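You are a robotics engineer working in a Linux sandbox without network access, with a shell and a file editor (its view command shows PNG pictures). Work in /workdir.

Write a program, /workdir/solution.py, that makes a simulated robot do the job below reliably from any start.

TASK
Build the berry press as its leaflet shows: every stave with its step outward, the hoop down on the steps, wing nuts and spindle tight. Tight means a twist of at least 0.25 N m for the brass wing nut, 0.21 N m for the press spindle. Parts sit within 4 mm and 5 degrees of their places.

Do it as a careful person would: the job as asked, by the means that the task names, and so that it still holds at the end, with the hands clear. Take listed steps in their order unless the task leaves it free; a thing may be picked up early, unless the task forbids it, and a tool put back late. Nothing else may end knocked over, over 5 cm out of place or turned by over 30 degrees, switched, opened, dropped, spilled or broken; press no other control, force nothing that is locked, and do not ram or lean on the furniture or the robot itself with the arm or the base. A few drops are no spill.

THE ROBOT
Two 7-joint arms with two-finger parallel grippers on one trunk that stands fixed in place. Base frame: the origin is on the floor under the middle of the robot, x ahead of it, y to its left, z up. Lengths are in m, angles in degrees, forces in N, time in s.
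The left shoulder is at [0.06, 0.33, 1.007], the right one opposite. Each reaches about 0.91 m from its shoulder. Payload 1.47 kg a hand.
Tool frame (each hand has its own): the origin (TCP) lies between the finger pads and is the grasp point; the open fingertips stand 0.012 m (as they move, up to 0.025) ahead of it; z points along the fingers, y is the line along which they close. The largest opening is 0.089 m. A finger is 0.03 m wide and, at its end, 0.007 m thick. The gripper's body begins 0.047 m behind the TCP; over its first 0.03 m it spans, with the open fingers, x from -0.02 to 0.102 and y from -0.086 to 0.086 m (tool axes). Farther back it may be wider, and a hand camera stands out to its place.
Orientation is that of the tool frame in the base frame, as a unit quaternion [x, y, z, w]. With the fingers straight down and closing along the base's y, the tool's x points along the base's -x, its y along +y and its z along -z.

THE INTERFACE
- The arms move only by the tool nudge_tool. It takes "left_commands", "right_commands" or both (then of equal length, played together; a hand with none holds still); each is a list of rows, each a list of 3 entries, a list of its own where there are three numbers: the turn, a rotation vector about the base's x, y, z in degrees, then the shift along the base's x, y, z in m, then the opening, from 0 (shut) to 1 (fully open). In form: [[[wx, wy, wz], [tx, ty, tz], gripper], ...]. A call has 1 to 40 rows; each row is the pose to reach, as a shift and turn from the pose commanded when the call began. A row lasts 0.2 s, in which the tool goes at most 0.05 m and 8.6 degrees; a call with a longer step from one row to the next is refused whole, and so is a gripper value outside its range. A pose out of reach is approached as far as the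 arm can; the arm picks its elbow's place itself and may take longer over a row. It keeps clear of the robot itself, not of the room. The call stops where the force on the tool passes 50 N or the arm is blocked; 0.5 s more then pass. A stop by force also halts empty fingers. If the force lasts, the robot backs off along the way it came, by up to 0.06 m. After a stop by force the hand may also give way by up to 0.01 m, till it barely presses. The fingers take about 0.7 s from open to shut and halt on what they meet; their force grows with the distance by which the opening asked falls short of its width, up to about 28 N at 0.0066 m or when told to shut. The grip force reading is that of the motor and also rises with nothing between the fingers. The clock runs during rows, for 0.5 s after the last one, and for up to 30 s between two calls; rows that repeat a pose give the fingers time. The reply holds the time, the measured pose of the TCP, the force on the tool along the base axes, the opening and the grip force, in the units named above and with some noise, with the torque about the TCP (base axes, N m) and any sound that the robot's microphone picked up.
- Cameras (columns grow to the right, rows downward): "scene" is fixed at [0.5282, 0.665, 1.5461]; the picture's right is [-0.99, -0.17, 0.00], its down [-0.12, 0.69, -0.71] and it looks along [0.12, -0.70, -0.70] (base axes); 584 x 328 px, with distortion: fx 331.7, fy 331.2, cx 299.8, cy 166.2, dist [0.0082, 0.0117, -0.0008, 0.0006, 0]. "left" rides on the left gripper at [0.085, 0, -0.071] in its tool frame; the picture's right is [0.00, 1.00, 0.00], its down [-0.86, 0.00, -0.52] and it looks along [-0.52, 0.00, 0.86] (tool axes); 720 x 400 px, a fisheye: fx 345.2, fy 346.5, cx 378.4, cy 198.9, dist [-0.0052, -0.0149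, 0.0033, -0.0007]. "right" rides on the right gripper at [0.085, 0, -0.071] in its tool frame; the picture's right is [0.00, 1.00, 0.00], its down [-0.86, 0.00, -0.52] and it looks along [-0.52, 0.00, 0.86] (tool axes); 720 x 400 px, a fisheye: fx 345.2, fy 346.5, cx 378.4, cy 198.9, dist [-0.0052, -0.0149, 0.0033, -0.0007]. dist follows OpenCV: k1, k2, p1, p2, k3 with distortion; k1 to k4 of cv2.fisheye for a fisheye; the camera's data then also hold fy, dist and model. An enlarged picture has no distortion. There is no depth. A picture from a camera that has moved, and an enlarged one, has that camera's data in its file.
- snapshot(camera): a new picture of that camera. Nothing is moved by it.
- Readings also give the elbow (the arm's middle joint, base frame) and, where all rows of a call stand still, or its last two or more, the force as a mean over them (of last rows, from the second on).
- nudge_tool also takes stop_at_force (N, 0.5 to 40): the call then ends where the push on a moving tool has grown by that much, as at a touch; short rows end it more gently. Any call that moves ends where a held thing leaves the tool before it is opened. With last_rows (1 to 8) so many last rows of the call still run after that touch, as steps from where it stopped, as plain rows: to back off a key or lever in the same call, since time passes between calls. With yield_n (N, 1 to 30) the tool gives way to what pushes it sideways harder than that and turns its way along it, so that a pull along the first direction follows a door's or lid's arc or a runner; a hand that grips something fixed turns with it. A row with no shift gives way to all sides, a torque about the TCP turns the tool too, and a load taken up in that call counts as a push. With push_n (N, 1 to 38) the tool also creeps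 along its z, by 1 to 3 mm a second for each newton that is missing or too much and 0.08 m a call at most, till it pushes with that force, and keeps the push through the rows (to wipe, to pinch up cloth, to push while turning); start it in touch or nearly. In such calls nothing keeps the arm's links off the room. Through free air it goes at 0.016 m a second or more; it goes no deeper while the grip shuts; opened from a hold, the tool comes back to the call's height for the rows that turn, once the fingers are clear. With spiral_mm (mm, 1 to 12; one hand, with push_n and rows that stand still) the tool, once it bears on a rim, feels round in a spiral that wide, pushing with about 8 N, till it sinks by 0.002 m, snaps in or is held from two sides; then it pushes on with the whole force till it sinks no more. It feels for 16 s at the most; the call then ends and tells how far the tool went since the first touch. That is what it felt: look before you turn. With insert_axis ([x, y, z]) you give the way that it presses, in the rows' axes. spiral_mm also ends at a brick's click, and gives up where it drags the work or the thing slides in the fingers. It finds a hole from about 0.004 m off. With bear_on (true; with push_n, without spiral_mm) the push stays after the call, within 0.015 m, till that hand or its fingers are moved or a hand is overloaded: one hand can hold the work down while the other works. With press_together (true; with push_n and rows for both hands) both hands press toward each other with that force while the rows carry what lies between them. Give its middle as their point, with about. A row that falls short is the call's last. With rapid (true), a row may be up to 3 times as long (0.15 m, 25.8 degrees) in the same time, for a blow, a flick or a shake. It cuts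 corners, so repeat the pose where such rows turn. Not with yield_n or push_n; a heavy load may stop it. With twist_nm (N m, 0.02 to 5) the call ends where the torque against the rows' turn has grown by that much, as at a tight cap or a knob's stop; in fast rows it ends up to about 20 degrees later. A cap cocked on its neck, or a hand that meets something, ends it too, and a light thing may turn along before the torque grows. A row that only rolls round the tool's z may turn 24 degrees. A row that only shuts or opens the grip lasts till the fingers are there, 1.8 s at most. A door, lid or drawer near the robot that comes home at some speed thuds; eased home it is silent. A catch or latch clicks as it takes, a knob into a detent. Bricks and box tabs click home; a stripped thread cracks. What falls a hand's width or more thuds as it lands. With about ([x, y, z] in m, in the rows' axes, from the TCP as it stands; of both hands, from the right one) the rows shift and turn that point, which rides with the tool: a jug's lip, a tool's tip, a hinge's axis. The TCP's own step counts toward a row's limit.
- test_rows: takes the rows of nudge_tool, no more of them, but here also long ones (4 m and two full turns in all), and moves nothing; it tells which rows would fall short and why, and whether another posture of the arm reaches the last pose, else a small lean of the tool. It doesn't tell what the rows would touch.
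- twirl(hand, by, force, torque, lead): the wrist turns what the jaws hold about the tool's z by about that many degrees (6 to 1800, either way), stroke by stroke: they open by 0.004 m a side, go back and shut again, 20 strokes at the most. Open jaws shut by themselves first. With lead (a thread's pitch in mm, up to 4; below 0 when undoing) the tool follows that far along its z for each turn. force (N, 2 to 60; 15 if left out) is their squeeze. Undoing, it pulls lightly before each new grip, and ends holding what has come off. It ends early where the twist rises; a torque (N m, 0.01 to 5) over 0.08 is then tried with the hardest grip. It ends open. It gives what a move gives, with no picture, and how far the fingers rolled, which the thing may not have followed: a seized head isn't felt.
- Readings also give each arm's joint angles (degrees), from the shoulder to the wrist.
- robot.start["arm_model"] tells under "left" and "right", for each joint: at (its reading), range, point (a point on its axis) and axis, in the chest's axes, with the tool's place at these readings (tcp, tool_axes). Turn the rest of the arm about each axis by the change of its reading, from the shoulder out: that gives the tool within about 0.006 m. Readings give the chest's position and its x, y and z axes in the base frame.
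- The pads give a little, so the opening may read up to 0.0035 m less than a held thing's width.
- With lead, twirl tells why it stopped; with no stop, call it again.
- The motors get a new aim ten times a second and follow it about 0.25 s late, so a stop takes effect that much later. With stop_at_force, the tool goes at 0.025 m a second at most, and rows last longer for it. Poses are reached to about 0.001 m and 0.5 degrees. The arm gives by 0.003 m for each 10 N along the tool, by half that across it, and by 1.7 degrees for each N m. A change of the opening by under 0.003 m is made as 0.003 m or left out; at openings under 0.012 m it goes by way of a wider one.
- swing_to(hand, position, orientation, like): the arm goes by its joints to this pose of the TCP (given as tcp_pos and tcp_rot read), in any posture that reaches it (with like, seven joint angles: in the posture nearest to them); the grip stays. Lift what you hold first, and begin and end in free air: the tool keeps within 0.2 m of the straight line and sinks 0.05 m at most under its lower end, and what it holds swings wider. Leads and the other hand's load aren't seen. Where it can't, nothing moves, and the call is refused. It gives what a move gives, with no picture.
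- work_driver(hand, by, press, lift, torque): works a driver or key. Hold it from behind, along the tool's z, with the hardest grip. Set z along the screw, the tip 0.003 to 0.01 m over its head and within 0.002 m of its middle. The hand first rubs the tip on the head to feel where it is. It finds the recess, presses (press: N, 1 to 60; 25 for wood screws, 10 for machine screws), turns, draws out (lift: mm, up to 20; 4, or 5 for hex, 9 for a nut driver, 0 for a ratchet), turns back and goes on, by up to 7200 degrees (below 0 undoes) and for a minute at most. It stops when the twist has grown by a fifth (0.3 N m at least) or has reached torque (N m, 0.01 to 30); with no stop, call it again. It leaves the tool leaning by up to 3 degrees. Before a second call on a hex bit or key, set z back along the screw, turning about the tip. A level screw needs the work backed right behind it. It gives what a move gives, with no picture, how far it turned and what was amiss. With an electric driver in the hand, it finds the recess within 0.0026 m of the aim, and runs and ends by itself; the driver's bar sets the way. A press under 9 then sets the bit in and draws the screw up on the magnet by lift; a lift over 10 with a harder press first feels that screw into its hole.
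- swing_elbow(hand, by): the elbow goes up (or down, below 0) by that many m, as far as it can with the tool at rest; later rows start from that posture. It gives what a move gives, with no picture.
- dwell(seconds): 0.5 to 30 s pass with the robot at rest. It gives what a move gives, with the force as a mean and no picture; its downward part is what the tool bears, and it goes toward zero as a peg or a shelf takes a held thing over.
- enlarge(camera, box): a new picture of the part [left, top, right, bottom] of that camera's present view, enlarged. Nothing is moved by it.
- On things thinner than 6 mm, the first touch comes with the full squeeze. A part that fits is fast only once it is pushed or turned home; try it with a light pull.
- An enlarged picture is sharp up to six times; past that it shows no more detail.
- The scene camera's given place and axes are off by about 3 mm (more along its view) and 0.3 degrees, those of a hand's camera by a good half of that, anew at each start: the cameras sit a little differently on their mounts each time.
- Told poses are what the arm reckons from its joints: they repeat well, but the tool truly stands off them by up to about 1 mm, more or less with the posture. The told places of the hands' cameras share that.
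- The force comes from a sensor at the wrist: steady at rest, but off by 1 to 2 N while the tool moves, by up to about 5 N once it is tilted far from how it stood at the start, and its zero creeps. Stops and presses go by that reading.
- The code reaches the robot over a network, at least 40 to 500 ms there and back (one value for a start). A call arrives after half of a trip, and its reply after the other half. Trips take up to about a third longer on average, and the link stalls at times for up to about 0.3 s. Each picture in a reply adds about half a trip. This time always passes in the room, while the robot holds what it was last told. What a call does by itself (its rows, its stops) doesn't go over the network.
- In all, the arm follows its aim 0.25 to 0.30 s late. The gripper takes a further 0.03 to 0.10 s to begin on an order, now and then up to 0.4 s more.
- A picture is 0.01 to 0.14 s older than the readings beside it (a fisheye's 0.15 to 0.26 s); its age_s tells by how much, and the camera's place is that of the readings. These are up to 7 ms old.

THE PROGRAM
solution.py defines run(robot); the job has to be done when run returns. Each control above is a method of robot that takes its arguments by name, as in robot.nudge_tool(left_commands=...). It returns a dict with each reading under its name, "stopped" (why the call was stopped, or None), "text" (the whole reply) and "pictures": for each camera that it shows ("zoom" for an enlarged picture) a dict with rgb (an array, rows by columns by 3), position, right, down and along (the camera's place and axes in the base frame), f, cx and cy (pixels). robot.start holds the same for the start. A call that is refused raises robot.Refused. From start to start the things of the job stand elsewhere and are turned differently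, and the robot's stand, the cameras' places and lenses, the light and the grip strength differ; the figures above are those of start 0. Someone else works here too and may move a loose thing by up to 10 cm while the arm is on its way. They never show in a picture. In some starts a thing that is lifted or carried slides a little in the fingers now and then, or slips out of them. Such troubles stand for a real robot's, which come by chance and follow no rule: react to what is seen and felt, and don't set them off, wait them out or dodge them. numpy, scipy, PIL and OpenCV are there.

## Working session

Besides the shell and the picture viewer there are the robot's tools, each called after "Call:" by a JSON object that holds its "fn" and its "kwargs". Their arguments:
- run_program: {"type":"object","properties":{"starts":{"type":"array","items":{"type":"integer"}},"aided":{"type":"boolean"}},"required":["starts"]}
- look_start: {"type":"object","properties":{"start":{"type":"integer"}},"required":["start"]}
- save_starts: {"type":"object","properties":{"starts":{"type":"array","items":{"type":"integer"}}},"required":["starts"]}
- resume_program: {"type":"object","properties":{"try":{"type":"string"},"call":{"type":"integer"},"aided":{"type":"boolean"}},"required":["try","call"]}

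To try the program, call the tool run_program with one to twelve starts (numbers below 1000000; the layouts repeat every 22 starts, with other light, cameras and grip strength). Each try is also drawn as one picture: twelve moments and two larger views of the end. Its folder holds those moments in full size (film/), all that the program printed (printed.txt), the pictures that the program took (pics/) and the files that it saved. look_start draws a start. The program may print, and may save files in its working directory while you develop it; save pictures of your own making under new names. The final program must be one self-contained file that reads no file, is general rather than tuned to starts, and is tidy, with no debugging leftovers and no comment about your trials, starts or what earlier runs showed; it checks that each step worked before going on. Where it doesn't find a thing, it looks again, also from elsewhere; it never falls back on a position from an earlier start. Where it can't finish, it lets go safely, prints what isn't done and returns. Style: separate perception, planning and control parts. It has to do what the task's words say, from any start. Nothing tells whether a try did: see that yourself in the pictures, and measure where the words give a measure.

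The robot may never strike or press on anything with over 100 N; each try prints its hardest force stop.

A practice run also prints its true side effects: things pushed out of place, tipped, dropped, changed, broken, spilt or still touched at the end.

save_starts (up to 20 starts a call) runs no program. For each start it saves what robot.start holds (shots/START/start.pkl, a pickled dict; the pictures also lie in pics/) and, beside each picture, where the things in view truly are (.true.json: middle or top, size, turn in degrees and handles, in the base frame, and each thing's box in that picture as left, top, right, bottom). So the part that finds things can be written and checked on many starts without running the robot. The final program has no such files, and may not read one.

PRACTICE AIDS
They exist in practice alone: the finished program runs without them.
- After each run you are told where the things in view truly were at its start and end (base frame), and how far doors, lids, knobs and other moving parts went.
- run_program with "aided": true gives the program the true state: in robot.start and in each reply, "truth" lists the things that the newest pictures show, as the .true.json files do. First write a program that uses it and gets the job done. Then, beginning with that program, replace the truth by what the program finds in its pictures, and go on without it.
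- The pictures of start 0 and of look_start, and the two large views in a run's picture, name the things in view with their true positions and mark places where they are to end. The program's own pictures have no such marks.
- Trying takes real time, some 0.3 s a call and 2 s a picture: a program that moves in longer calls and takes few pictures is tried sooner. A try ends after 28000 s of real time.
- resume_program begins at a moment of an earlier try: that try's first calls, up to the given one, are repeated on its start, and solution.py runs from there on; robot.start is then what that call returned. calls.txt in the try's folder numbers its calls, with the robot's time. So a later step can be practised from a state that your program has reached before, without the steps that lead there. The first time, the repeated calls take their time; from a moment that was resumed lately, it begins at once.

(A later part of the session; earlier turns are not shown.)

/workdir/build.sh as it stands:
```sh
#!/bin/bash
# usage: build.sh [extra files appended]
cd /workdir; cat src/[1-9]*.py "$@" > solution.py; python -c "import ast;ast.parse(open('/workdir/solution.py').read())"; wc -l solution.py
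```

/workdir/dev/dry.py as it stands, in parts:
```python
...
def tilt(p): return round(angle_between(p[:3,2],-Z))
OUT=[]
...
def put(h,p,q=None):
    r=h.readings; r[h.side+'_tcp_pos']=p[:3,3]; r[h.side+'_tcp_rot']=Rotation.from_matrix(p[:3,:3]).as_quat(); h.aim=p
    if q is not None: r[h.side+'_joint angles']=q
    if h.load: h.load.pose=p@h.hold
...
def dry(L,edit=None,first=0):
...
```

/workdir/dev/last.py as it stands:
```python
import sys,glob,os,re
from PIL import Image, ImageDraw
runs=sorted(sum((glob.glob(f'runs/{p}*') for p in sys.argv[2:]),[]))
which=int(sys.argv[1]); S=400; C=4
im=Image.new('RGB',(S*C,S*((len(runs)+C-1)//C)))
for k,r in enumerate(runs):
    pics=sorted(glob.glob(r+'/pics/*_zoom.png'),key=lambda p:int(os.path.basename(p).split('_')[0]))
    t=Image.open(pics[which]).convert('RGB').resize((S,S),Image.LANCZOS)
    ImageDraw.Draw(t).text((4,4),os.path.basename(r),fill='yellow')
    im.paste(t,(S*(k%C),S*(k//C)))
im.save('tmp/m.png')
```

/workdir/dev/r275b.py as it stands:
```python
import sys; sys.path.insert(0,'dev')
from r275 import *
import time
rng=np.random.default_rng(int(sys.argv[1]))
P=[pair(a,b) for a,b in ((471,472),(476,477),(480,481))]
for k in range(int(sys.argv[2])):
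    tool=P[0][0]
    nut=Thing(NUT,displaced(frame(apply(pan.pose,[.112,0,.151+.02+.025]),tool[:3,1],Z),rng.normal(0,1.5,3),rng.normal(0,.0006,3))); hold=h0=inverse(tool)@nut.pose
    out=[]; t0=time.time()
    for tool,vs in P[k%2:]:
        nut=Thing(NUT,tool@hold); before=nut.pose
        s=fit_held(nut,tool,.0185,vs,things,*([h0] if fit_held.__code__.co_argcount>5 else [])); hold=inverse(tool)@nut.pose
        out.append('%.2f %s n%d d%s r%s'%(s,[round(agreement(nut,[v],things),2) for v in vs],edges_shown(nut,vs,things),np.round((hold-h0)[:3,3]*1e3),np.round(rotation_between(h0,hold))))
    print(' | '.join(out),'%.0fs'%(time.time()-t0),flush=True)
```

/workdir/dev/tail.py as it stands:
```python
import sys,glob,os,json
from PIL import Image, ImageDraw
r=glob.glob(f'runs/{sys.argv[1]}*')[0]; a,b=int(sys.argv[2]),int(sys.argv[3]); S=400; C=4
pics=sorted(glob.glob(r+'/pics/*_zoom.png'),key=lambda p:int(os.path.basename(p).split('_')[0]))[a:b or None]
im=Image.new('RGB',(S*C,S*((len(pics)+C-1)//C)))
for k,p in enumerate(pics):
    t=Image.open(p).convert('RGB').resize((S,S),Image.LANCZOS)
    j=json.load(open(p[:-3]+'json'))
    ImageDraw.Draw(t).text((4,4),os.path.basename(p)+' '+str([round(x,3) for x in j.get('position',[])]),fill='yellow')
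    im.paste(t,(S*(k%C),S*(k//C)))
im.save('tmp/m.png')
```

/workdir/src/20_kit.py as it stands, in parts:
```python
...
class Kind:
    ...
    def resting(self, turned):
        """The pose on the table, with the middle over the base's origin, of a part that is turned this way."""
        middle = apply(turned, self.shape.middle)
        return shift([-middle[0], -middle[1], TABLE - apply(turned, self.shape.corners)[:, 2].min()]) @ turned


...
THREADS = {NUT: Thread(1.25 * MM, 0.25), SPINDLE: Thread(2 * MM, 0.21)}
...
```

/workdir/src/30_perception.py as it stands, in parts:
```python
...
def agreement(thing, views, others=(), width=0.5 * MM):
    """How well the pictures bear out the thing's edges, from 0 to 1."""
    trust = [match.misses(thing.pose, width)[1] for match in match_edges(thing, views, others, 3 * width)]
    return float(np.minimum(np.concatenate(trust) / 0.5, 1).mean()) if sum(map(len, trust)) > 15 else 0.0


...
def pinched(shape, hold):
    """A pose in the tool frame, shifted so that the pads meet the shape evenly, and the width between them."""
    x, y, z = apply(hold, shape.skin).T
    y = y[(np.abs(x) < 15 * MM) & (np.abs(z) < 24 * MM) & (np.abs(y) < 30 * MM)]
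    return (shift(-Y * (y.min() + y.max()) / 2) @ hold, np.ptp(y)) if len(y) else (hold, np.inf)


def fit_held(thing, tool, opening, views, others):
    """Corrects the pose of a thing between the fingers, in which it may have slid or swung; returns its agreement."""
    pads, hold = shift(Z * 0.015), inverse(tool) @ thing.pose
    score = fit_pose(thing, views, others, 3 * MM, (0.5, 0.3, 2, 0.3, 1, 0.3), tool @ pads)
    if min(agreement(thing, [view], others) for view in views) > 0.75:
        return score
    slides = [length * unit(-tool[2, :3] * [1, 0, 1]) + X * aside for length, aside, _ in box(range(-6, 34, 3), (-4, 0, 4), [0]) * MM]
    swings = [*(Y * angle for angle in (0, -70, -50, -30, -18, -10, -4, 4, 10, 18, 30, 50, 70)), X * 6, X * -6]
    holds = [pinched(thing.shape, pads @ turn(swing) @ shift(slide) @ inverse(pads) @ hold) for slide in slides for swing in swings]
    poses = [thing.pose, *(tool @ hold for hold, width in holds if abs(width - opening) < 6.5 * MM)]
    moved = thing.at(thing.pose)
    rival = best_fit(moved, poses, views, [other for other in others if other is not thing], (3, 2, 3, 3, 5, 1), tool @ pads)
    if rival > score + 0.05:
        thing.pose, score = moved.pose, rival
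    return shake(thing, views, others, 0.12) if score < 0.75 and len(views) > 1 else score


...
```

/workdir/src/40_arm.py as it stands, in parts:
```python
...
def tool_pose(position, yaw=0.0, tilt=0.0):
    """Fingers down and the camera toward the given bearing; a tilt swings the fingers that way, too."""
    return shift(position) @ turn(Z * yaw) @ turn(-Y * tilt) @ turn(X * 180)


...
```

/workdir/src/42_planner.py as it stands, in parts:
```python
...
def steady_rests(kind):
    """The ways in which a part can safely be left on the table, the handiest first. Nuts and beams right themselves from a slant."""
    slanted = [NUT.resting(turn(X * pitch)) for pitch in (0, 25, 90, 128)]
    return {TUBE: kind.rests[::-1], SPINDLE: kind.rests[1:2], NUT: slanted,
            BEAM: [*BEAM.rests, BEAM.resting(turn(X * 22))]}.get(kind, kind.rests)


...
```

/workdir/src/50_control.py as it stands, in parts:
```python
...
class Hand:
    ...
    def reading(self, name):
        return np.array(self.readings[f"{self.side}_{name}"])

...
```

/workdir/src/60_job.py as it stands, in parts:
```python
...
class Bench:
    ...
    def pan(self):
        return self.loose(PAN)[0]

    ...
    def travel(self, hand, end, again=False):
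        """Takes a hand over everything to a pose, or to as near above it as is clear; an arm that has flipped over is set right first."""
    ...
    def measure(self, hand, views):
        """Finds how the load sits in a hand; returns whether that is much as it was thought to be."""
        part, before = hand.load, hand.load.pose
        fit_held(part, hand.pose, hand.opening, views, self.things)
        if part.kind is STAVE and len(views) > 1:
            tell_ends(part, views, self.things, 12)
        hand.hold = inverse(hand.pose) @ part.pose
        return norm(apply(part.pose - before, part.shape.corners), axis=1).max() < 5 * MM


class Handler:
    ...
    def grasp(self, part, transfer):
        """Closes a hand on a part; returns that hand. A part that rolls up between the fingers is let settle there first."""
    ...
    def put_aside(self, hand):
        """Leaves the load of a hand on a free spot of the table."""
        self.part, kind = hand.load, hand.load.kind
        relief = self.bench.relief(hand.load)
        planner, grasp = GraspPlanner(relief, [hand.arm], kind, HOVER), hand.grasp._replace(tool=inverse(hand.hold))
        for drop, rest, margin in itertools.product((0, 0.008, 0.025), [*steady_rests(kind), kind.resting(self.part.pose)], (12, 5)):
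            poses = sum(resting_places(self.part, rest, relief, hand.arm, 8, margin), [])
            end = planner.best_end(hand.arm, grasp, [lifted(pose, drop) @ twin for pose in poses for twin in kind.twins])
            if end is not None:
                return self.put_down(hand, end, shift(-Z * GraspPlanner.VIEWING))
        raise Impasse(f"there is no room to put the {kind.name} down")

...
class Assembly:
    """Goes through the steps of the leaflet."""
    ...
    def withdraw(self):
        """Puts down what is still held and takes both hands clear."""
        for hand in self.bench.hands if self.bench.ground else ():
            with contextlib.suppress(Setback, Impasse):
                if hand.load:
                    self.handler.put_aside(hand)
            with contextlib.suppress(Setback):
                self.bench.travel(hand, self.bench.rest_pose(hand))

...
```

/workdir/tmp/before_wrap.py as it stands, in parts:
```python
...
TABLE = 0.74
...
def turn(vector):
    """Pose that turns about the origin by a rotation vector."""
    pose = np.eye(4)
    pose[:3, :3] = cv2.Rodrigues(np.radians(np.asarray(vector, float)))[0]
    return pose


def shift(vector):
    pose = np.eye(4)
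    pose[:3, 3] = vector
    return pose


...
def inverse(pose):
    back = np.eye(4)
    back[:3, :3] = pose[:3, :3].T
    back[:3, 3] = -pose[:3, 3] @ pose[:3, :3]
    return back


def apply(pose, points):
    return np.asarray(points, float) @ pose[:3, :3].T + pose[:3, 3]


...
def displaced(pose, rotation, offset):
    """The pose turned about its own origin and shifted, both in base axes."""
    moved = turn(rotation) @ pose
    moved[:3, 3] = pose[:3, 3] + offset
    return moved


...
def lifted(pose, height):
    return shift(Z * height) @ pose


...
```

```bash
cd /workdir && python - <<'E'
def sub(p,a,b):
    p='src/'+p; s=open(p).read(); assert s.count(a)==1,(p,a,s.count(a)); open(p,'w').write(s.replace(a,b))
sub('30_perception.py','''def fit_held(thing, tool, opening, views, others):
    """Corrects the pose of a thing between the fingers, in which it may have slid or swung; returns its agreement."""
''','''def fit_held(thing, tool, opening, views, others, grasped):
    """Corrects the pose of a thing between the fingers, in which it may have slid, swung or rolled; returns its agreement.

    `grasped` is its pose in the tool frame when it was taken up.
    """
''')
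sub('30_perception.py','''    holds = [pinched(thing.shape, pads @ turn(swing) @ shift(slide) @ inverse(pads) @ hold) for slide in slides for swing in swings]
''','''    rolls = range(-24, 25, 12) if thing.kind in THREADS else ()
    ways = [*((swing, hold) for swing in swings), *((Z * 0, base @ turn(Z * roll)) for base in (hold, grasped) for roll in rolls)]
    holds = [pinched(thing.shape, pads @ turn(swing) @ shift(slide) @ inverse(pads) @ base) for slide in slides for swing, base in ways]
''')
sub('60_job.py',"fit_held(part, hand.pose, hand.opening, views, self.things)","fit_held(part, hand.pose, hand.opening, views, self.things, inverse(hand.grasp.tool))")
sub('60_job.py','''        for drop, rest, margin in itertools.product((0, 0.008, 0.025), [*steady_rests(kind), kind.resting(self.part.pose)], (12, 5)):
''','''        rests = [*steady_rests(kind), kind.resting(self.part.pose), kind.resting(tool_pose(Z * 0) @ hand.hold)]
        for drop, rest, margin in itertools.product((0, 0.008, 0.025), rests, (12, 5)):
''')
sub('60_job.py','''"""Leaves the load of a hand on a free spot of the table."""''','''"""Leaves the load of a hand on a free spot of the table: steadily, else as it is held, else with the fingers down."""''')
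sub('60_job.py',"for hand in self.bench.hands if self.bench.ground else ():","for hand in self.bench.hands * 2 if self.bench.ground else ():")
E
./build.sh; (OMP_NUM_THREADS=1 python dev/r275b.py 0 14 > tmp/a.txt &  OMP_NUM_THREADS=1 python dev/r275b.py 1 14 > tmp/b.txt; wait); cat tmp/a.txt tmp/b.txt | sed 's/\[[0-9., ]*\] n[0-9]*//g'; cat dev/dry.py | head -50
```

```text
2331 solution.py
pan 0.85 0.71
pan 0.87 0.74
pan 0.0 0.69
0.95  d[ 1. -1.  1.] r[-2. -0.  6.] | 0.84  d[ 0. -2. -2.] r[-1. -0. 24.] | 0.73  d[ 0. -1.  0.] r[-1. -0. 24.] 5s
0.80  d[ 1. -1. -2.] r[-1. -0. 24.] | 0.71  d[ 1. -1. -0.] r[-1. -1. 24.] 3s
0.78  d[ 1. -1.  1.] r[5. 2. 0.] | 0.77  d[ 0. -1. -2.] r[ 1.  1. 24.] | 0.73  d[ 5. -0. -3.] r[ 1. -3. 23.] 4s
0.79  d[-1. -3. -2.] r[-1.  0. 24.] | 0.74  d[-1. -3.  1.] r[-1.  0. 24.] 3s
0.95  d[ 1. -0.  1.] r[-3. -1.  4.] | 0.79  d[ 1. -2. -2.] r[-0. -1. 24.] | 0.72  d[ 1. -2.  0.] r[-0. -2. 24.] 6s
0.82  d[-0. -1. -2.] r[-1.  0. 24.] | 0.78  d[ 6. -1. -4.] r[ 1.  4. 23.] 3s
0.95  d[ 0. -2.  2.] r[-1.  1.  7.] | 0.84  d[-0. -2. -1.] r[-1.  1. 24.] | 0.80  d[ 6. -2. -4.] r[-0.  4. 24.] 5s
0.79  d[-0. -1. -1.] r[-1. -1. 24.] | 0.75  d[-1. -1.  2.] r[-1. -1. 24.] 3s
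0.95  d[ 1. -0.  1.] r[-5.  0.  6.] | 0.78  d[ 1. -2. -2.] r[-1. -1. 24.] | 0.75  d[ 0. -1.  1.] r[-1. -1. 24.] 5s
0.84  d[-0. -2. -2.] r[-1.  2. 24.] | 0.80  d[ 6. -1. -5.] r[-0.  5. 24.] 3s
0.80  d[ 0. -0.  1.] r[ 1. -0. 11.] | 0.86  d[ 0. -1. -2.] r[-0.  0. 24.] | 0.73  d[ 5. -2. -4.] r[ 4. -2. 24.] 5s
0.78  d[ 1. -1. -2.] r[-1. -0. 24.] | 0.75  d[ 1. -1.  1.] r[-1. -0. 24.] 4s
0.78  d[ 1. -1.  2.] r[ 0. -1. 11.] | 0.82  d[ 1. -1. -2.] r[-0. -1. 24.] | 0.79  d[ 7. -1. -4.] r[ 0.  2. 24.] 4s
0.78  d[ 0. -2. -3.] r[-1.  2. 24.] | 0.74  d[ 0. -2. -0.] r[-1.  2. 24.] 3s
pan 0.85 0.71
pan 0.87 0.74
pan 0.0 0.69
0.95  d[1. 0. 1.] r[-3.  1.  6.] | 0.79  d[ 0. -1. -2.] r[-1.  0. 24.] | 0.75  d[ 0. -1.  1.] r[-1.  0. 24.] 5s
0.83  d[-0. -2. -2.] r[-1.  1. 24.] | 0.79  d[ 6. -1. -4.] r[-1.  5. 24.] 3s
0.81  d[ 1. -2.  0.] r[-2.  1. -0.] | 0.83  d[-0. -1. -2.] r[-2.  0. 23.] | 0.78  d[ 6. -1. -5.] r[-0.  4. 23.] 4s
0.82  d[-0. -1. -1.] r[-0.  0. 24.] | 0.79  d[ 6.  0. -4.] r[ 1.  4. 23.] 3s
0.81  d[ 2. -0.  0.] r[-0.  1.  0.] | 0.84  d[ 0. -0. -2.] r[-0.  2. 24.] | 0.72  d[ 5. -1. -3.] r[ 6. -1. 23.] 5s
0.77  d[-1. -2. -1.] r[ 0. -2. 24.] | 0.74  d[-1. -2.  1.] r[ 0. -3. 24.] 3s
0.79  d[ 2. -1. -0.] r[-5. -0.  1.] | 0.84  d[ 0. -2. -2.] r[-0. -1. 24.] | 0.77  d[ 4. -1. -4.] r[-1. -4. 23.] 4s
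0.80  d[-0. -2. -2.] r[ 1. -1. 24.] | 0.74  d[-0. -1.  0.] r[ 1. -1. 24.] 3s
0.95  d[1. 0. 1.] r[-4.  1.  6.] | 0.79  d[ 0. -1. -2.] r[-1. -0. 24.] | 0.75  d[ 0. -1.  0.] r[-1. -0. 24.] 4s
0.83  d[ 1. -2. -2.] r[-1. -2. 24.] | 0.78  d[ 3. -1. -2.] r[-1. -1. 24.] 2s
0.81  d[ 2. -0. -0.] r[-6.  1. -0.] | 0.81  d[ 1. -0. -2.] r[-6.  1. 23.] | 0.72  d[ 5. -0. -3.] r[ 0. -2. 23.] 4s
0.76  d[ 1. -1. -3.] r[-0.  2. 24.] | 0.71  d[ 4.  0. -3.] r[-0. -2. 24.] 3s
0.78  d[ 1. -2. -0.] r[-1.  3.  0.] | 0.83  d[-0. -2. -3.] r[-2.  2. 24.] | 0.77  d[ 2. -1. -3.] r[-2.  2. 23.] 4s
0.84  d[ 1. -2. -2.] r[-1.  0. 24.] | 0.78  d[ 3. -2. -2.] r[-1.  1. 24.] 3s
"""planner-only dry run: python dev/dry.py LAYOUT..."""
import glob,sys,pickle,time,traceback,os
for f in sorted(glob.glob('/workdir/src/[1-9]*.py')): exec(compile(open(f).read(),f,'exec'))
KINDS={k.name:k for k in (PAN,STAVE,RACK,HOOP,PLATE,TUBE,BOARD,BEAM,NUT,SPINDLE)}
def tilt(p): return round(angle_between(p[:3,2],-Z))
OUT=[]
def print(*a): OUT.append('\n  !!'+' '.join(map(str,a))[:90])
def put(h,p,q=None):
    r=h.readings; r[h.side+'_tcp_pos']=p[:3,3]; r[h.side+'_tcp_rot']=Rotation.from_matrix(p[:3,:3]).as_quat(); h.aim=p
    if q is not None: r[h.side+'_joint angles']=q
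    if h.load: h.load.pose=p@h.hold
def play(h,poses,**o):
    for p in poses:
        q=h.arm.posture(p,h.reading('joint angles')[6]); put(h,p,q and q.joints)
        if q is None: OUT.append('UNREACH')
    h.readings[h.side+'_opening']=h.width or W[0]
W=[0]; Hand.play=play; Hand.look=lambda *a:None; Hand.swing=lambda h,q:(put(h,h.arm.pose(q),q),OUT.append('swing'))
_feel=Hand.feel; Hand.feel=lambda h,t,f,beyond=0:_feel(h,t,f)
refit=lambda *a:1; Bench.watch=lambda *a:None; Bench.measure=lambda *a:True
def fit_seated(t,place,*a): t.pose=frame(place[:3,3],t.pose[:3,1],Z); return 1
Hand.screw=lambda *a:True
def locate(b,part,place):
    hand=min((h for h in b.hands if not h.load),key=lambda h:norm(place-h.arm.shoulder)); b.views_over(b.use(hand.arm),[(max(place[0],.46),place[1])])
Bench.locate=locate
_g=Handler.grasp
def grasp(s,part,t):
    W[0]=t.grasp.width; own=hand_points(t.grasp.width,t.grasp.opening); R=s.bench.relief(part)
    if t.cost>4 or part.kind is PAN or s.ferrying: OUT.append('%s:%s%.1f/%d>%d/r%d,%d%s'%('F-'*s.ferrying+part.kind.name[:3],'LR'[t.arm.sign<0],t.cost,tilt(t.start@t.grasp.tool),tilt(t.end@t.grasp.tool),*(R.clearance(apply(p@t.grasp.tool,own)) for p in(t.start,t.end)),'/w%d'%(t.grasp.width*1000)*(t.grasp.width!=part.kind.grips[0][2])))
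    return _g(s,part,t)
Handler.grasp=grasp
_fe=Handler.ferry; Handler.ferrying=0; Handler.ATTEMPTS=4
def ferry(s,*a):
    s.ferrying=1
    try: _fe(s,*a)
    finally: s.ferrying=0
Handler.ferry=ferry
class R: Refused=KeyError
def dry(L,edit=None,first=0):
    R.start={'chest position':[0,0,1.007],'pictures':{'left':1,'right':1}}
    for s in('left','right'): R.start.update({s+'_tcp_pos':[0,0,0],s+'_tcp_rot':[0,0,0,1],s+'_opening':.0888,s+'_ft_force':[0,0,0]})
    A=Assembly(R); b=A.bench; th,inl,h=pickle.load(open(f'/workdir/tmp/W_{L:02d}.pkl','rb')); b.ground=Ground.__new__(Ground); b.ground.inland,b.ground.heights=inl,h
    b.things=[Thing(KINDS[n],p) for n,p in th]; b.take_stock=lambda:None
    for h in b.hands: p=b.rest_pose(h); put(h,p,h.arm.posture(p).joints)
    if edit: edit(A)
    t0=time.process_time(); OUT.clear()
    try: A.build(); A.withdraw()
    except (Setback,Impasse) as e: print('FAILED',e,A.seats[0].name)
    except Exception: traceback.print_exc()
    sys.stdout.write('L%d %ds pan%s rod%d %s\n'%(L,time.process_time()-t0,(*(b.pan.pose[:2,3]*1000).astype(int).tolist(),int(heading(b.pan.pose[:3,0]))),1000*max(min(norm((r-a.shoulder)[:2]) for a in b.arms) for r in apply(b.pan.pose,RODS)),' '.join(k for k,_ in itertools.groupby(OUT)))); sys.stdout.flush()
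    return A
```

```bash
cd /workdir && tail -5 dev/dry.py && cat > dev/dry_aside.py <<'E'
import sys
args=sys.argv[1:]; sys.argv=sys.argv[:1]
exec(open('dev/dry.py').read())
rng=np.random.default_rng(int(args[0]))
_ins=Assembly.insert
seen=set()
def insert(s,hand,seat,place,entry):
    if seat.kind not in seen:
        seen.add(seat.kind); b=s.bench
        b.travel(hand, lifted(b.pan.pose @ place, entry) @ inverse(hand.hold))
        part,hold,pose,q,w=hand.load,hand.hold,hand.pose,hand.reading('joint angles'),hand.opening
        res=[]
        for sw,off in ((57,[.017,0,-.003]),(-57,[-.01,0,-.003]),(35,[.01,0,-.01]),(-30,[0,0,.02]),(85,[0,0,0])):
            hand.hold=shift(off)@displaced(hold,Y*sw,0); put(hand,lifted(pose,.03),q); n=len(OUT); t0=time.time()
            try: s.handler.put_aside(hand); res.append('ok(%d,%.0fmm,%.0fs)'%(tilt(hand.pose),1000*(apply(part.pose,part.shape.corners)[:,2].min()-TABLE),time.time()-t0))
            except (Setback,Impasse) as e: res.append(str(e)[:22])
            hand.load,hand.width=part,0; hand.readings[hand.side+'_opening']=w; del OUT[n:]
        sys.stdout.write(f'{seat.kind.name}: {res}\n'); sys.stdout.flush()
        hand.hold=hold; put(hand,pose,q)
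    return _ins(s,hand,seat,place,entry)
Assembly.insert=insert
dry(int(args[0]))
E
(OMP_NUM_THREADS=1 timeout 550 python dev/dry_aside.py 11 > tmp/a.txt 2>&1 &  OMP_NUM_THREADS=1 timeout 550 python dev/dry_aside.py 0 > tmp/b.txt 2>&1; wait); cat tmp/a.txt tmp/b.txt
```

```text
    except Exception: traceback.print_exc()
    sys.stdout.write('L%d %ds pan%s rod%d %s\n'%(L,time.process_time()-t0,(*(b.pan.pose[:2,3]*1000).astype(int).tolist(),int(heading(b.pan.pose[:3,0]))),1000*max(min(norm((r-a.shoulder)[:2]) for a in b.arms) for r in apply(b.pan.pose,RODS)),' '.join(k for k,_ in itertools.groupby(OUT)))); sys.stdout.flush()
    return A
if __name__=='__main__' and 'dry' in sys.argv[0]:
    for L in sys.argv[1:]: dry(int(L))
stave: ['ok(57,0mm,0s)', 'ok(57,0mm,0s)', 'ok(35,-0mm,0s)', 'ok(30,0mm,0s)', 'ok(5,0mm,1s)']
hoop: ['ok(0,0mm,3s)', 'ok(0,0mm,3s)', 'ok(0,0mm,3s)', 'ok(30,-0mm,1s)', 'ok(0,0mm,3s)']
plate: ['ok(50,0mm,1s)', 'ok(65,0mm,1s)', 'ok(28,0mm,1s)', 'ok(38,0mm,1s)', 'ok(63,0mm,3s)']
tube: ['ok(41,0mm,11s)', 'ok(26,0mm,11s)', 'ok(63,0mm,11s)', 'ok(53,0mm,10s)', 'ok(13,0mm,10s)']
beam: ['ok(0,0mm,1s)', 'ok(0,0mm,1s)', 'ok(0,0mm,1s)', 'ok(30,0mm,0s)', 'ok(0,0mm,1s)']
wing nut: ['ok(8,0mm,2s)', 'ok(8,0mm,2s)', 'ok(8,8mm,6s)', 'ok(38,0mm,0s)', 'ok(8,0mm,2s)']
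spindle: ['ok(0,0mm,1s)', 'ok(75,0mm,0s)', 'ok(0,8mm,2s)', 'ok(48,0mm,0s)', 'ok(0,0mm,1s)']
L11 123s pan(606, 39, -65) rod650 pan:R5.3/30>30/r20,5 F-spi:R11.0/29>45/r12,20/w25 spi:R5.8/18>68/r20,8/w13
stave: ['ok(57,0mm,0s)', 'ok(57,0mm,0s)', 'ok(35,0mm,0s)', 'ok(30,0mm,0s)', 'ok(5,0mm,1s)']
hoop: ['ok(0,0mm,3s)', 'ok(0,0mm,3s)', 'ok(0,0mm,3s)', 'ok(30,-0mm,1s)', 'ok(0,0mm,3s)']
plate: ['ok(50,-0mm,1s)', 'ok(65,0mm,1s)', 'ok(28,0mm,1s)', 'ok(38,0mm,1s)', 'ok(63,0mm,3s)']
tube: ['ok(33,0mm,1s)', 'ok(33,0mm,1s)', 'ok(55,0mm,1s)', 'ok(60,0mm,1s)', 'ok(5,0mm,1s)']
beam: ['ok(0,0mm,1s)', 'ok(0,0mm,1s)', 'ok(0,0mm,1s)', 'ok(30,-0mm,0s)', 'ok(0,0mm,2s)']
wing nut: ['ok(5,8mm,3s)', 'ok(20,0mm,1s)', 'ok(43,8mm,4s)', 'ok(58,0mm,1s)', 'ok(8,0mm,1s)']
spindle: ['ok(61,0mm,1s)', 'ok(53,0mm,1s)', 'ok(18,0mm,1s)', 'ok(12,0mm,0s)', 'ok(0,0mm,1s)']
L0 74s pan(599, -46, -54) rod634 pan:R4.7/15>15/r20,3 win:R9.2/53>52/r20,8/w45 win:R12.1/0>90/r12,12/w44 spi:R5.1/26>52/r8,5/w13
```

```bash
cd /workdir
./build.sh dev/trace.py
```

```text
2419 solution.py
```

Call:
{"fn": "run_program", "kwargs": {"starts": [279,280,281,282,283,284,285,286,275]}}

```text
start 279: the program ran to its end; ended at 1304 s after 595 calls; force stops 0; side effects: none; picture: runs/036_start279/film.png
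truly, at the start (base frame, m): berry press pan middle [0.73, 0.0, 0.825], turned -90.0 degrees; oak stave middle [0.562, 0.283, 0.8], turned 0.0 degrees; oak stave middle [0.562, 0.235, 0.8], turned 0.0 degrees; oak stave middle [0.562, 0.187, 0.8], turned 0.0 degrees; oak stave middle [0.618, 0.283, 0.8], turned 0.0 degrees; oak stave middle [0.618, 0.235, 0.8], turned 0.0 degrees; oak stave middle [0.618, 0.187, 0.8], turned 0.0 degrees; oak stave middle [0.562, -0.187, 0.8], turned -180.0 degrees; oak stave middle [0.562, -0.235, 0.8], turned -180.0 degrees; oak stave middle [0.562, -0.283, 0.8], turned -180.0 degrees; oak stave middle [0.618, -0.187, 0.8], turned -180.0 degrees; oak stave middle [0.618, -0.235, 0.8], turned -180.0 degrees; oak stave middle [0.618, -0.283, 0.8], turned -180.0 degrees; steel hoop middle [0.765, 0.245, 0.748], turned -90.0 degrees; round pressing plate middle [0.795, -0.225, 0.766], turned 137.0 degrees; oak cross beam middle [0.56, 0.0, 0.754], turned -90.0 degrees
truly, at the end (base frame, m): berry press pan middle [0.599, -0.063, 0.825], turned -50.0 degrees; oak stave middle [0.668, -0.027, 0.808], turned -65.0 degrees; oak stave middle [0.549, -0.017, 0.808], turned 55.0 degrees; oak stave middle [0.611, 0.012, 0.808], turned -5.0 degrees; oak stave middle [0.537, -0.051, 0.808], turned 85.0 degrees; oak stave middle [0.576, 0.006, 0.808], turned 25.0 degrees; oak stave middle [0.645, 0.0, 0.808], turned -35.0 degrees; oak stave middle [0.675, -0.062, 0.808], turned -95.0 degrees; oak stave middle [0.636, -0.119, 0.808], turned -155.0 degrees; oak stave middle [0.567, -0.114, 0.808], turned 145.0 degrees; oak stave middle [0.543, -0.086, 0.808], turned 115.0 degrees; oak stave middle [0.663, -0.095, 0.808], turned -125.0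 degrees; oak stave middle [0.6, -0.125, 0.808], turned 175.0 degrees; steel hoop middle [0.606, -0.056, 0.847], turned -115.0 degrees; round pressing plate middle [0.607, -0.058, 0.782], turned 173.0 degrees; oak cross beam middle [0.606, -0.056, 0.884], turned -50.0 degrees

start 280: the program ran to its end; ended at 1479 s after 562 calls; force stops 0; side effects: none; picture: runs/036_start280/film.png
truly, at the start (base frame, m): berry press pan middle [0.752, -0.051, 0.825], turned 8.0 degrees; oak stave middle [0.562, 0.239, 0.8], turned -5.0 degrees; oak stave middle [0.558, 0.192, 0.8], turned -5.0 degrees; oak stave middle [0.553, 0.144, 0.8], turned -5.0 degrees; oak stave middle [0.618, 0.234, 0.8], turned -5.0 degrees; oak stave middle [0.614, 0.186, 0.8], turned -5.0 degrees; oak stave middle [0.609, 0.139, 0.8], turned -5.0 degrees; oak stave middle [0.558, -0.226, 0.8], turned -174.0 degrees; oak stave middle [0.563, -0.274, 0.8], turned -174.0 degrees; oak stave middle [0.569, -0.321, 0.8], turned -174.0 degrees; oak stave middle [0.613, -0.22, 0.8], turned -174.0 degrees; oak stave middle [0.619, -0.268, 0.8], turned -174.0 degrees; oak stave middle [0.624, -0.315, 0.8], turned -174.0 degrees; steel hoop middle [0.838, 0.233, 0.748], turned 173.0 degrees; round pressing plate middle [0.751, -0.266, 0.766], turned -84.0 degrees; oak cross beam middle [0.544, -0.047, 0.754], turned -91.0 degrees
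truly, at the end (base frame, m): berry press pan middle [0.595, -0.083, 0.825], turned -42.0 degrees; oak stave middle [0.671, -0.073, 0.808], turned -87.0 degrees; oak stave middle [0.54, -0.044, 0.808], turned 63.0 degrees; oak stave middle [0.598, -0.006, 0.808], turned 3.0 degrees; oak stave middle [0.66, -0.038, 0.808], turned -57.0 degrees; oak stave middle [0.564, -0.017, 0.808], turned 32.0 degrees; oak stave middle [0.634, -0.014, 0.808], turned -27.0 degrees; oak stave middle [0.543, -0.113, 0.808], turned 123.0 degrees; oak stave middle [0.639, -0.134, 0.808], turned -147.0 degrees; oak stave middle [0.569, -0.137, 0.808], turned 152.0 degrees; oak stave middle [0.532, -0.079, 0.808], turned 92.0 degrees; oak stave middle [0.663, -0.107, 0.808], turned -117.0 degrees; oak stave middle [0.605, -0.145, 0.808], turned -177.0 degrees; steel hoop middle [0.602, -0.077, 0.847], turned 156.0 degrees; round pressing plate middle [0.602, -0.075, 0.782], turned -9.0 degrees; oak cross beam middle [0.602, -0.076, 0.884], turned -42.0 degrees

start 281: the program ran to its end; ended at 1191 s after 533 calls; force stops 0; side effects: none; picture: runs/036_start281/film.png
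truly, at the start (base frame, m): berry press pan middle [0.744, 0.105, 0.825], turned -99.0 degrees; oak stave middle [0.598, 0.405, 0.8], turned -2.0 degrees; oak stave middle [0.597, 0.357, 0.8], turned -2.0 degrees; oak stave middle [0.595, 0.309, 0.8], turned -2.0 degrees; oak stave middle [0.654, 0.404, 0.8], turned -2.0 degrees; oak stave middle [0.653, 0.356, 0.8], turned -2.0 degrees; oak stave middle [0.651, 0.308, 0.8], turned -2.0 degrees; oak stave middle [0.543, -0.082, 0.8], turned -179.0 degrees; oak stave middle [0.544, -0.13, 0.8], turned -179.0 degrees; oak stave middle [0.545, -0.178, 0.8], turned -179.0 degrees; oak stave middle [0.599, -0.08, 0.8], turned -179.0 degrees; oak stave middle [0.6, -0.128, 0.8], turned -179.0 degrees; oak stave middle [0.601, -0.176, 0.8], turned -179.0 degrees; steel hoop middle [0.892, 0.354, 0.748], turned 97.0 degrees; round pressing plate middle [0.773, -0.124, 0.766], turned 98.0 degrees; oak cross beam middle [0.576, 0.116, 0.754], turned -87.0 degrees
truly, at the end (base frame, m): berry press pan middle [0.596, 0.054, 0.825], turned -60.0 degrees; oak stave middle [0.537, 0.076, 0.808], turned 75.0 degrees; oak stave middle [0.586, 0.126, 0.808], turned 15.0 degrees; oak stave middle [0.653, 0.107, 0.808], turned -45.0 degrees; oak stave middle [0.671, 0.077, 0.808], turned -75.0 degrees; oak stave middle [0.555, 0.107, 0.808], turned 45.0 degrees; oak stave middle [0.622, 0.125, 0.808], turned -15.0 degrees; oak stave middle [0.671, 0.041, 0.808], turned -105.0 degrees; oak stave middle [0.622, -0.008, 0.808], turned -165.0 degrees; oak stave middle [0.555, 0.01, 0.808], turned 135.0 degrees; oak stave middle [0.537, 0.041, 0.808], turned 106.0 degrees; oak stave middle [0.653, 0.01, 0.808], turned -135.0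 degrees; oak stave middle [0.586, -0.008, 0.808], turned 165.0 degrees; steel hoop middle [0.604, 0.06, 0.847], turned 4.0 degrees; round pressing plate middle [0.606, 0.059, 0.782], turned 133.0 degrees; oak cross beam middle [0.605, 0.058, 0.884], turned -60.0 degrees

start 282: the program ran to its end; ended at 1185 s after 537 calls; force stops 0; side effects: none; picture: runs/036_start282/film.png
truly, at the start (base frame, m): berry press pan middle [0.72, 0.102, 0.825], turned -91.0 degrees; oak stave middle [0.555, 0.422, 0.8], turned -6.0 degrees; oak stave middle [0.55, 0.374, 0.8], turned -6.0 degrees; oak stave middle [0.545, 0.327, 0.8], turned -6.0 degrees; oak stave middle [0.611, 0.417, 0.8], turned -6.0 degrees; oak stave middle [0.606, 0.369, 0.8], turned -6.0 degrees; oak stave middle [0.601, 0.321, 0.8], turned -6.0 degrees; oak stave middle [0.565, -0.092, 0.8], turned 178.0 degrees; oak stave middle [0.564, -0.14, 0.8], turned 178.0 degrees; oak stave middle [0.562, -0.188, 0.8], turned 178.0 degrees; oak stave middle [0.621, -0.094, 0.8], turned 178.0 degrees; oak stave middle [0.62, -0.142, 0.8], turned 178.0 degrees; oak stave middle [0.618, -0.19, 0.8], turned 178.0 degrees; steel hoop middle [0.768, 0.359, 0.748], turned -34.0 degrees; round pressing plate middle [0.737, -0.107, 0.766], turned 176.0 degrees; oak cross beam middle [0.551, 0.099, 0.754], turned -80.0 degrees
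truly, at the end (base frame, m): berry press pan middle [0.595, 0.056, 0.825], turned -59.0 degrees; oak stave middle [0.67, 0.08, 0.808], turned -74.0 degrees; oak stave middle [0.554, 0.109, 0.808], turned 46.0 degrees; oak stave middle [0.62, 0.128, 0.808], turned -14.0 degrees; oak stave middle [0.536, 0.078, 0.808], turned 76.0 degrees; oak stave middle [0.585, 0.127, 0.808], turned 16.0 degrees; oak stave middle [0.652, 0.11, 0.808], turned -44.0 degrees; oak stave middle [0.671, 0.044, 0.808], turned -104.0 degrees; oak stave middle [0.623, -0.006, 0.808], turned -164.0 degrees; oak stave middle [0.587, -0.007, 0.808], turned 166.0 degrees; oak stave middle [0.537, 0.042, 0.808], turned 106.0 degrees; oak stave middle [0.653, 0.012, 0.808], turned -134.0 degrees; oak stave middle [0.555, 0.011, 0.808], turned 136.0 degrees; steel hoop middle [0.605, 0.061, 0.847], turned -83.0 degrees; round pressing plate middle [0.604, 0.061, 0.782], turned 142.0 degrees; oak cross beam middle [0.604, 0.06, 0.884], turned -59.0 degrees

start 283: the program ran to its end; ended at 1188 s after 551 calls; force stops 0; side effects: none; picture: runs/036_start283/film.png
truly, at the start (base frame, m): berry press pan middle [0.756, -0.013, 0.825], turned -89.0 degrees; oak stave middle [0.568, 0.296, 0.8], turned 1.0 degrees; oak stave middle [0.569, 0.248, 0.8], turned 1.0 degrees; oak stave middle [0.57, 0.2, 0.8], turned 1.0 degrees; oak stave middle [0.624, 0.297, 0.8], turned 1.0 degrees; oak stave middle [0.625, 0.249, 0.8], turned 1.0 degrees; oak stave middle [0.626, 0.201, 0.8], turned 1.0 degrees; oak stave middle [0.558, -0.188, 0.8], turned -178.0 degrees; oak stave middle [0.56, -0.236, 0.8], turned -178.0 degrees; oak stave middle [0.562, -0.284, 0.8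], turned -178.0 degrees; oak stave middle [0.614, -0.186, 0.8], turned -178.0 degrees; oak stave middle [0.616, -0.234, 0.8], turned -178.0 degrees; oak stave middle [0.618, -0.282, 0.8], turned -178.0 degrees; steel hoop middle [0.752, 0.245, 0.748], turned -93.0 degrees; round pressing plate middle [0.848, -0.227, 0.766], turned -6.0 degrees; oak cross beam middle [0.553, 0.007, 0.754], turned -83.0 degrees
truly, at the end (base frame, m): berry press pan middle [0.597, -0.056, 0.825], turned -54.0 degrees; oak stave middle [0.669, -0.025, 0.808], turned -69.0 degrees; oak stave middle [0.551, -0.007, 0.808], turned 52.0 degrees; oak stave middle [0.615, 0.018, 0.808], turned -9.0 degrees; oak stave middle [0.536, -0.04, 0.808], turned 81.0 degrees; oak stave middle [0.58, 0.014, 0.808], turned 21.0 degrees; oak stave middle [0.648, 0.004, 0.808], turned -39.0 degrees; oak stave middle [0.673, -0.061, 0.808], turned -99.0 degrees; oak stave middle [0.63, -0.115, 0.808], turned -159.0 degrees; oak stave middle [0.561, -0.104, 0.808], turned 141.0 degrees; oak stave middle [0.54, -0.075, 0.808], turned 111.0 degrees; oak stave middle [0.658, -0.094, 0.808], turned -129.0 degrees; oak stave middle [0.594, -0.119, 0.808], turned 171.0 degrees; steel hoop middle [0.606, -0.051, 0.847], turned -115.0 degrees; round pressing plate middle [0.606, -0.05, 0.782], turned 92.0 degrees; oak cross beam middle [0.605, -0.05, 0.884], turned -54.0 degrees

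start 284: the program ran to its end; ended at 1224 s after 541 calls; force stops 0; side effects: none; picture: runs/036_start284/film.png
truly, at the start (base frame, m): berry press pan middle [0.775, 0.095, 0.825], turned -87.0 degrees; oak stave middle [0.567, 0.382, 0.8], turned -7.0 degrees; oak stave middle [0.561, 0.335, 0.8], turned -7.0 degrees; oak stave middle [0.555, 0.287, 0.8], turned -7.0 degrees; oak stave middle [0.623, 0.375, 0.8], turned -7.0 degrees; oak stave middle [0.616, 0.327, 0.8], turned -7.0 degrees; oak stave middle [0.61, 0.28, 0.8], turned -7.0 degrees; oak stave middle [0.551, -0.098, 0.8], turned -179.0 degrees; oak stave middle [0.551, -0.146, 0.8], turned -179.0 degrees; oak stave middle [0.552, -0.194, 0.8], turned -179.0 degrees; oak stave middle [0.607, -0.098, 0.8], turned -179.0 degrees; oak stave middle [0.607, -0.146, 0.8], turned -179.0 degrees; oak stave middle [0.608, -0.194, 0.8], turned -179.0 degrees; steel hoop middle [0.769, 0.372, 0.748], turned -169.0 degrees; round pressing plate middle [0.815, -0.151, 0.766], turned 38.0 degrees; oak cross beam middle [0.594, 0.073, 0.754], turned -79.0 degrees
truly, at the end (base frame, m): berry press pan middle [0.597, 0.041, 0.825], turned -64.0 degrees; oak stave middle [0.673, 0.058, 0.808], turned -79.0 degrees; oak stave middle [0.56, 0.097, 0.808], turned 41.0 degrees; oak stave middle [0.628, 0.111, 0.808], turned -19.0 degrees; oak stave middle [0.539, 0.067, 0.808], turned 71.0 degrees; oak stave middle [0.592, 0.113, 0.808], turned 11.0 degrees; oak stave middle [0.657, 0.091, 0.808], turned -49.0 degrees; oak stave middle [0.671, 0.023, 0.808], turned -108.0 degrees; oak stave middle [0.619, -0.023, 0.808], turned -168.0 degrees; oak stave middle [0.554, -0.001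, 0.808], turned 131.0 degrees; oak stave middle [0.537, 0.031, 0.808], turned 101.0 degrees; oak stave middle [0.651, -0.007, 0.808], turned -139.0 degrees; oak stave middle [0.583, -0.021, 0.808], turned 161.0 degrees; steel hoop middle [0.606, 0.044, 0.847], turned -178.0 degrees; round pressing plate middle [0.606, 0.044, 0.782], turned 70.0 degrees; oak cross beam middle [0.605, 0.045, 0.884], turned -64.0 degrees

start 285: the program ran to its end; ended at 1225 s after 549 calls; force stops 0; side effects: none; picture: runs/036_start285/film.png
truly, at the start (base frame, m): berry press pan middle [0.78, 0.0, 0.825], turned -91.0 degrees; oak stave middle [0.547, 0.271, 0.8], turned 2.0 degrees; oak stave middle [0.548, 0.223, 0.8], turned 2.0 degrees; oak stave middle [0.549, 0.175, 0.8], turned 2.0 degrees; oak stave middle [0.603, 0.272, 0.8], turned 2.0 degrees; oak stave middle [0.604, 0.224, 0.8], turned 2.0 degrees; oak stave middle [0.605, 0.176, 0.8], turned 2.0 degrees; oak stave middle [0.539, -0.193, 0.8], turned -176.0 degrees; oak stave middle [0.543, -0.241, 0.8], turned -176.0 degrees; oak stave middle [0.546, -0.289, 0.8], turned -176.0 degrees; oak stave middle [0.595, -0.189, 0.8], turned -176.0 degrees; oak stave middle [0.599, -0.237, 0.8], turned -176.0 degrees; oak stave middle [0.602, -0.285, 0.8], turned -176.0 degrees; steel hoop middle [0.742, 0.267, 0.748], turned 106.0 degrees; round pressing plate middle [0.798, -0.227, 0.766], turned 148.0 degrees; oak cross beam middle [0.562, -0.018, 0.754], turned -107.0 degrees
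truly, at the end (base frame, m): berry press pan middle [0.594, -0.061, 0.825], turned -66.0 degrees; oak stave middle [0.671, -0.046, 0.808], turned -80.0 degrees; oak stave middle [0.559, -0.004, 0.808], turned 39.0 degrees; oak stave middle [0.627, 0.007, 0.808], turned -20.0 degrees; oak stave middle [0.538, -0.033, 0.808], turned 69.0 degrees; oak stave middle [0.592, 0.011, 0.808], turned 9.0 degrees; oak stave middle [0.657, -0.014, 0.808], turned -51.0 degrees; oak stave middle [0.668, -0.082, 0.808], turned -111.0 degrees; oak stave middle [0.614, -0.126, 0.808], turned -171.0 degrees; oak stave middle [0.549, -0.101, 0.808], turned 129.0 degrees; oak stave middle [0.535, -0.068, 0.808], turned 100.0 degrees; oak stave middle [0.647, -0.111, 0.808], turned -141.0 degrees; oak stave middle [0.579, -0.122, 0.808], turned 159.0 degrees; steel hoop middle [0.603, -0.059, 0.847], turned 71.0 degrees; round pressing plate middle [0.604, -0.057, 0.782], turned 138.0 degrees; oak cross beam middle [0.603, -0.058, 0.884], turned -66.0 degrees

start 286: the program ran to its end; ended at 1634 s after 621 calls; force stops 0; side effects: none; picture: runs/036_start286/film.png
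truly, at the start (base frame, m): berry press pan middle [0.757, -0.015, 0.825], turned -93.0 degrees; oak stave middle [0.563, 0.325, 0.8], turned 1.0 degrees; oak stave middle [0.563, 0.277, 0.8], turned 1.0 degrees; oak stave middle [0.564, 0.229, 0.8], turned 1.0 degrees; oak stave middle [0.619, 0.326, 0.8], turned 1.0 degrees; oak stave middle [0.619, 0.278, 0.8], turned 1.0 degrees; oak stave middle [0.62, 0.23, 0.8], turned 1.0 degrees; oak stave middle [0.536, -0.177, 0.8], turned -180.0 degrees; oak stave middle [0.536, -0.225, 0.8], turned -180.0 degrees; oak stave middle [0.536, -0.273, 0.8], turned -180.0 degrees; oak stave middle [0.592, -0.177, 0.8], turned -180.0 degrees; oak stave middle [0.592, -0.225, 0.8], turned -180.0 degrees; oak stave middle [0.592, -0.273, 0.8], turned -180.0 degrees; steel hoop middle [0.772, 0.246, 0.748], turned -24.0 degrees; round pressing plate middle [0.739, -0.238, 0.766], turned -9.0 degrees; oak cross beam middle [0.566, 0.034, 0.754], turned -73.0 degrees
truly, at the end (base frame, m): berry press pan middle [0.59, -0.021, 0.825], turned -60.0 degrees; oak stave middle [0.665, 0.002, 0.808], turned -75.0 degrees; oak stave middle [0.549, 0.032, 0.808], turned 45.0 degrees; oak stave middle [0.615, 0.051, 0.808], turned -15.0 degrees; oak stave middle [0.531, 0.001, 0.808], turned 75.0 degrees; oak stave middle [0.58, 0.05, 0.808], turned 15.0 degrees; oak stave middle [0.647, 0.033, 0.808], turned -45.0 degrees; oak stave middle [0.665, -0.033, 0.808], turned -105.0 degrees; oak stave middle [0.617, -0.083, 0.808], turned -164.0 degrees; oak stave middle [0.55, -0.066, 0.808], turned 135.0 degrees; oak stave middle [0.531, -0.035, 0.808], turned 105.0 degrees; oak stave middle [0.647, -0.065, 0.808], turned -135.0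 degrees; oak stave middle [0.581, -0.084, 0.808], turned 166.0 degrees; steel hoop middle [0.597, -0.016, 0.847], turned -18.0 degrees; round pressing plate middle [0.6, -0.017, 0.782], turned 54.0 degrees; oak cross beam middle [0.598, -0.016, 0.884], turned -59.0 degrees

start 275: the program ran to its end; ended at 1231 s after 551 calls; force stops 0; side effects: none; picture: runs/036_start275/film.png
truly, at the start (base frame, m): berry press pan middle [0.751, 0.102, 0.825], turned -91.0 degrees; oak stave middle [0.561, 0.401, 0.8], turned -12.0 degrees; oak stave middle [0.551, 0.354, 0.8], turned -12.0 degrees; oak stave middle [0.541, 0.307, 0.8], turned -12.0 degrees; oak stave middle [0.616, 0.39, 0.8], turned -12.0 degrees; oak stave middle [0.606, 0.343, 0.8], turned -12.0 degrees; oak stave middle [0.596, 0.296, 0.8], turned -12.0 degrees; oak stave middle [0.549, -0.088, 0.8], turned 173.0 degrees; oak stave middle [0.543, -0.136, 0.8], turned 173.0 degrees; oak stave middle [0.537, -0.183, 0.8], turned 173.0 degrees; oak stave middle [0.604, -0.095, 0.8], turned 173.0 degrees; oak stave middle [0.598, -0.143, 0.8], turned 173.0 degrees; oak stave middle [0.592, -0.19, 0.8], turned 173.0 degrees; steel hoop middle [0.783, 0.356, 0.748], turned 61.0 degrees; round pressing plate middle [0.729, -0.157, 0.766], turned -7.0 degrees; oak cross beam middle [0.568, 0.085, 0.754], turned -85.0 degrees
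truly, at the end (base frame, m): berry press pan middle [0.598, 0.042, 0.825], turned -65.0 degrees; oak stave middle [0.674, 0.058, 0.808], turned -81.0 degrees; oak stave middle [0.562, 0.099, 0.808], turned 40.0 degrees; oak stave middle [0.631, 0.111, 0.808], turned -21.0 degrees; oak stave middle [0.541, 0.07, 0.808], turned 70.0 degrees; oak stave middle [0.595, 0.114, 0.808], turned 10.0 degrees; oak stave middle [0.66, 0.09, 0.808], turned -50.0 degrees; oak stave middle [0.671, 0.022, 0.808], turned -110.0 degrees; oak stave middle [0.618, -0.022, 0.808], turned -170.0 degrees; oak stave middle [0.553, 0.002, 0.808], turned 129.0 degrees; oak stave middle [0.538, 0.035, 0.808], turned 100.0 degrees; oak stave middle [0.65, -0.007, 0.808], turned -140.0 degrees; oak stave middle [0.582, -0.019, 0.808], turned 160.0 degrees; steel hoop middle [0.606, 0.046, 0.847], turned 54.0 degrees; round pressing plate middle [0.607, 0.046, 0.782], turned -44.0 degrees; oak cross beam middle [0.607, 0.045, 0.884], turned -65.0 degrees
```

```bash
cd /workdir; cat dev/keep.sh; dev/keep.sh 036; for r in runs/036*; do echo -n "$r twists: "; awk '/^#/ && / M / {for(i=1;i<=NF;i++) if($i=="M") {m=$(i+3); if (m>mx) mx=m}} /== SAVE/ {if ($4=="tighten") printf "%s ", mx; mx=0}' $r/log.txt; echo; done; python dev/last.py -1 036
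```

```text
#!/bin/bash
# keep.sh RUNPREFIX: moves the pictures out of pics/, which a restart wipes
for d in /workdir/runs/$1*; do [ -d $d/pics ] && mkdir -p $d/kept && cp $d/pics/*zoom.* $d/kept/; done
for d in /workdir/runs/$1*; do echo "== ${d##*/}"; grep -h "^!!" $d/log.txt | cut -c10-130; done
== 036_start275
550 The berry press is built.
== 036_start279
275 Setback: the hoop slipped out of the fingers.
593 The berry press is built.
== 036_start280
554 The berry press is built.
== 036_start281
532 The berry press is built.
== 036_start282
536 The berry press is built.
== 036_start283
285 Setback: the fingers did not get round the plate.
549 The berry press is built.
== 036_start284
540 The berry press is built.
== 036_start285
292 Setback: the tube needs another grasp.
296 Setback: the tube is not where it was.
548 The berry press is built.
== 036_start286
346 Setback: the wing nut slipped out of the fingers.
347 Setback: the hand was held up on its way.
376 Setback: the wing nut slipped out of the fingers.
460 Setback: wing nut 2 did not go in.
472 Setback: the arm does not reach that far.
486 Setback: the wing nut is not where it was.
619 The berry press is built.
runs/036_start275 twists: 0.46 0.43 0.35 
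runs/036_start279 twists: 0.44 0.43 0.34 
runs/036_start280 twists: 0.42 0.43 0.35 
runs/036_start281 twists: 0.46 0.44 0.35 
runs/036_start282 twists: 0.41 0.41 0.36 
runs/036_start283 twists: 0.43 0.46 0.38 
runs/036_start284 twists: 0.46 0.49 0.34 
runs/036_start285 twists: 0.48 0.40 0.35 
runs/036_start286 twists: 0.46 0.44 0.37 
```

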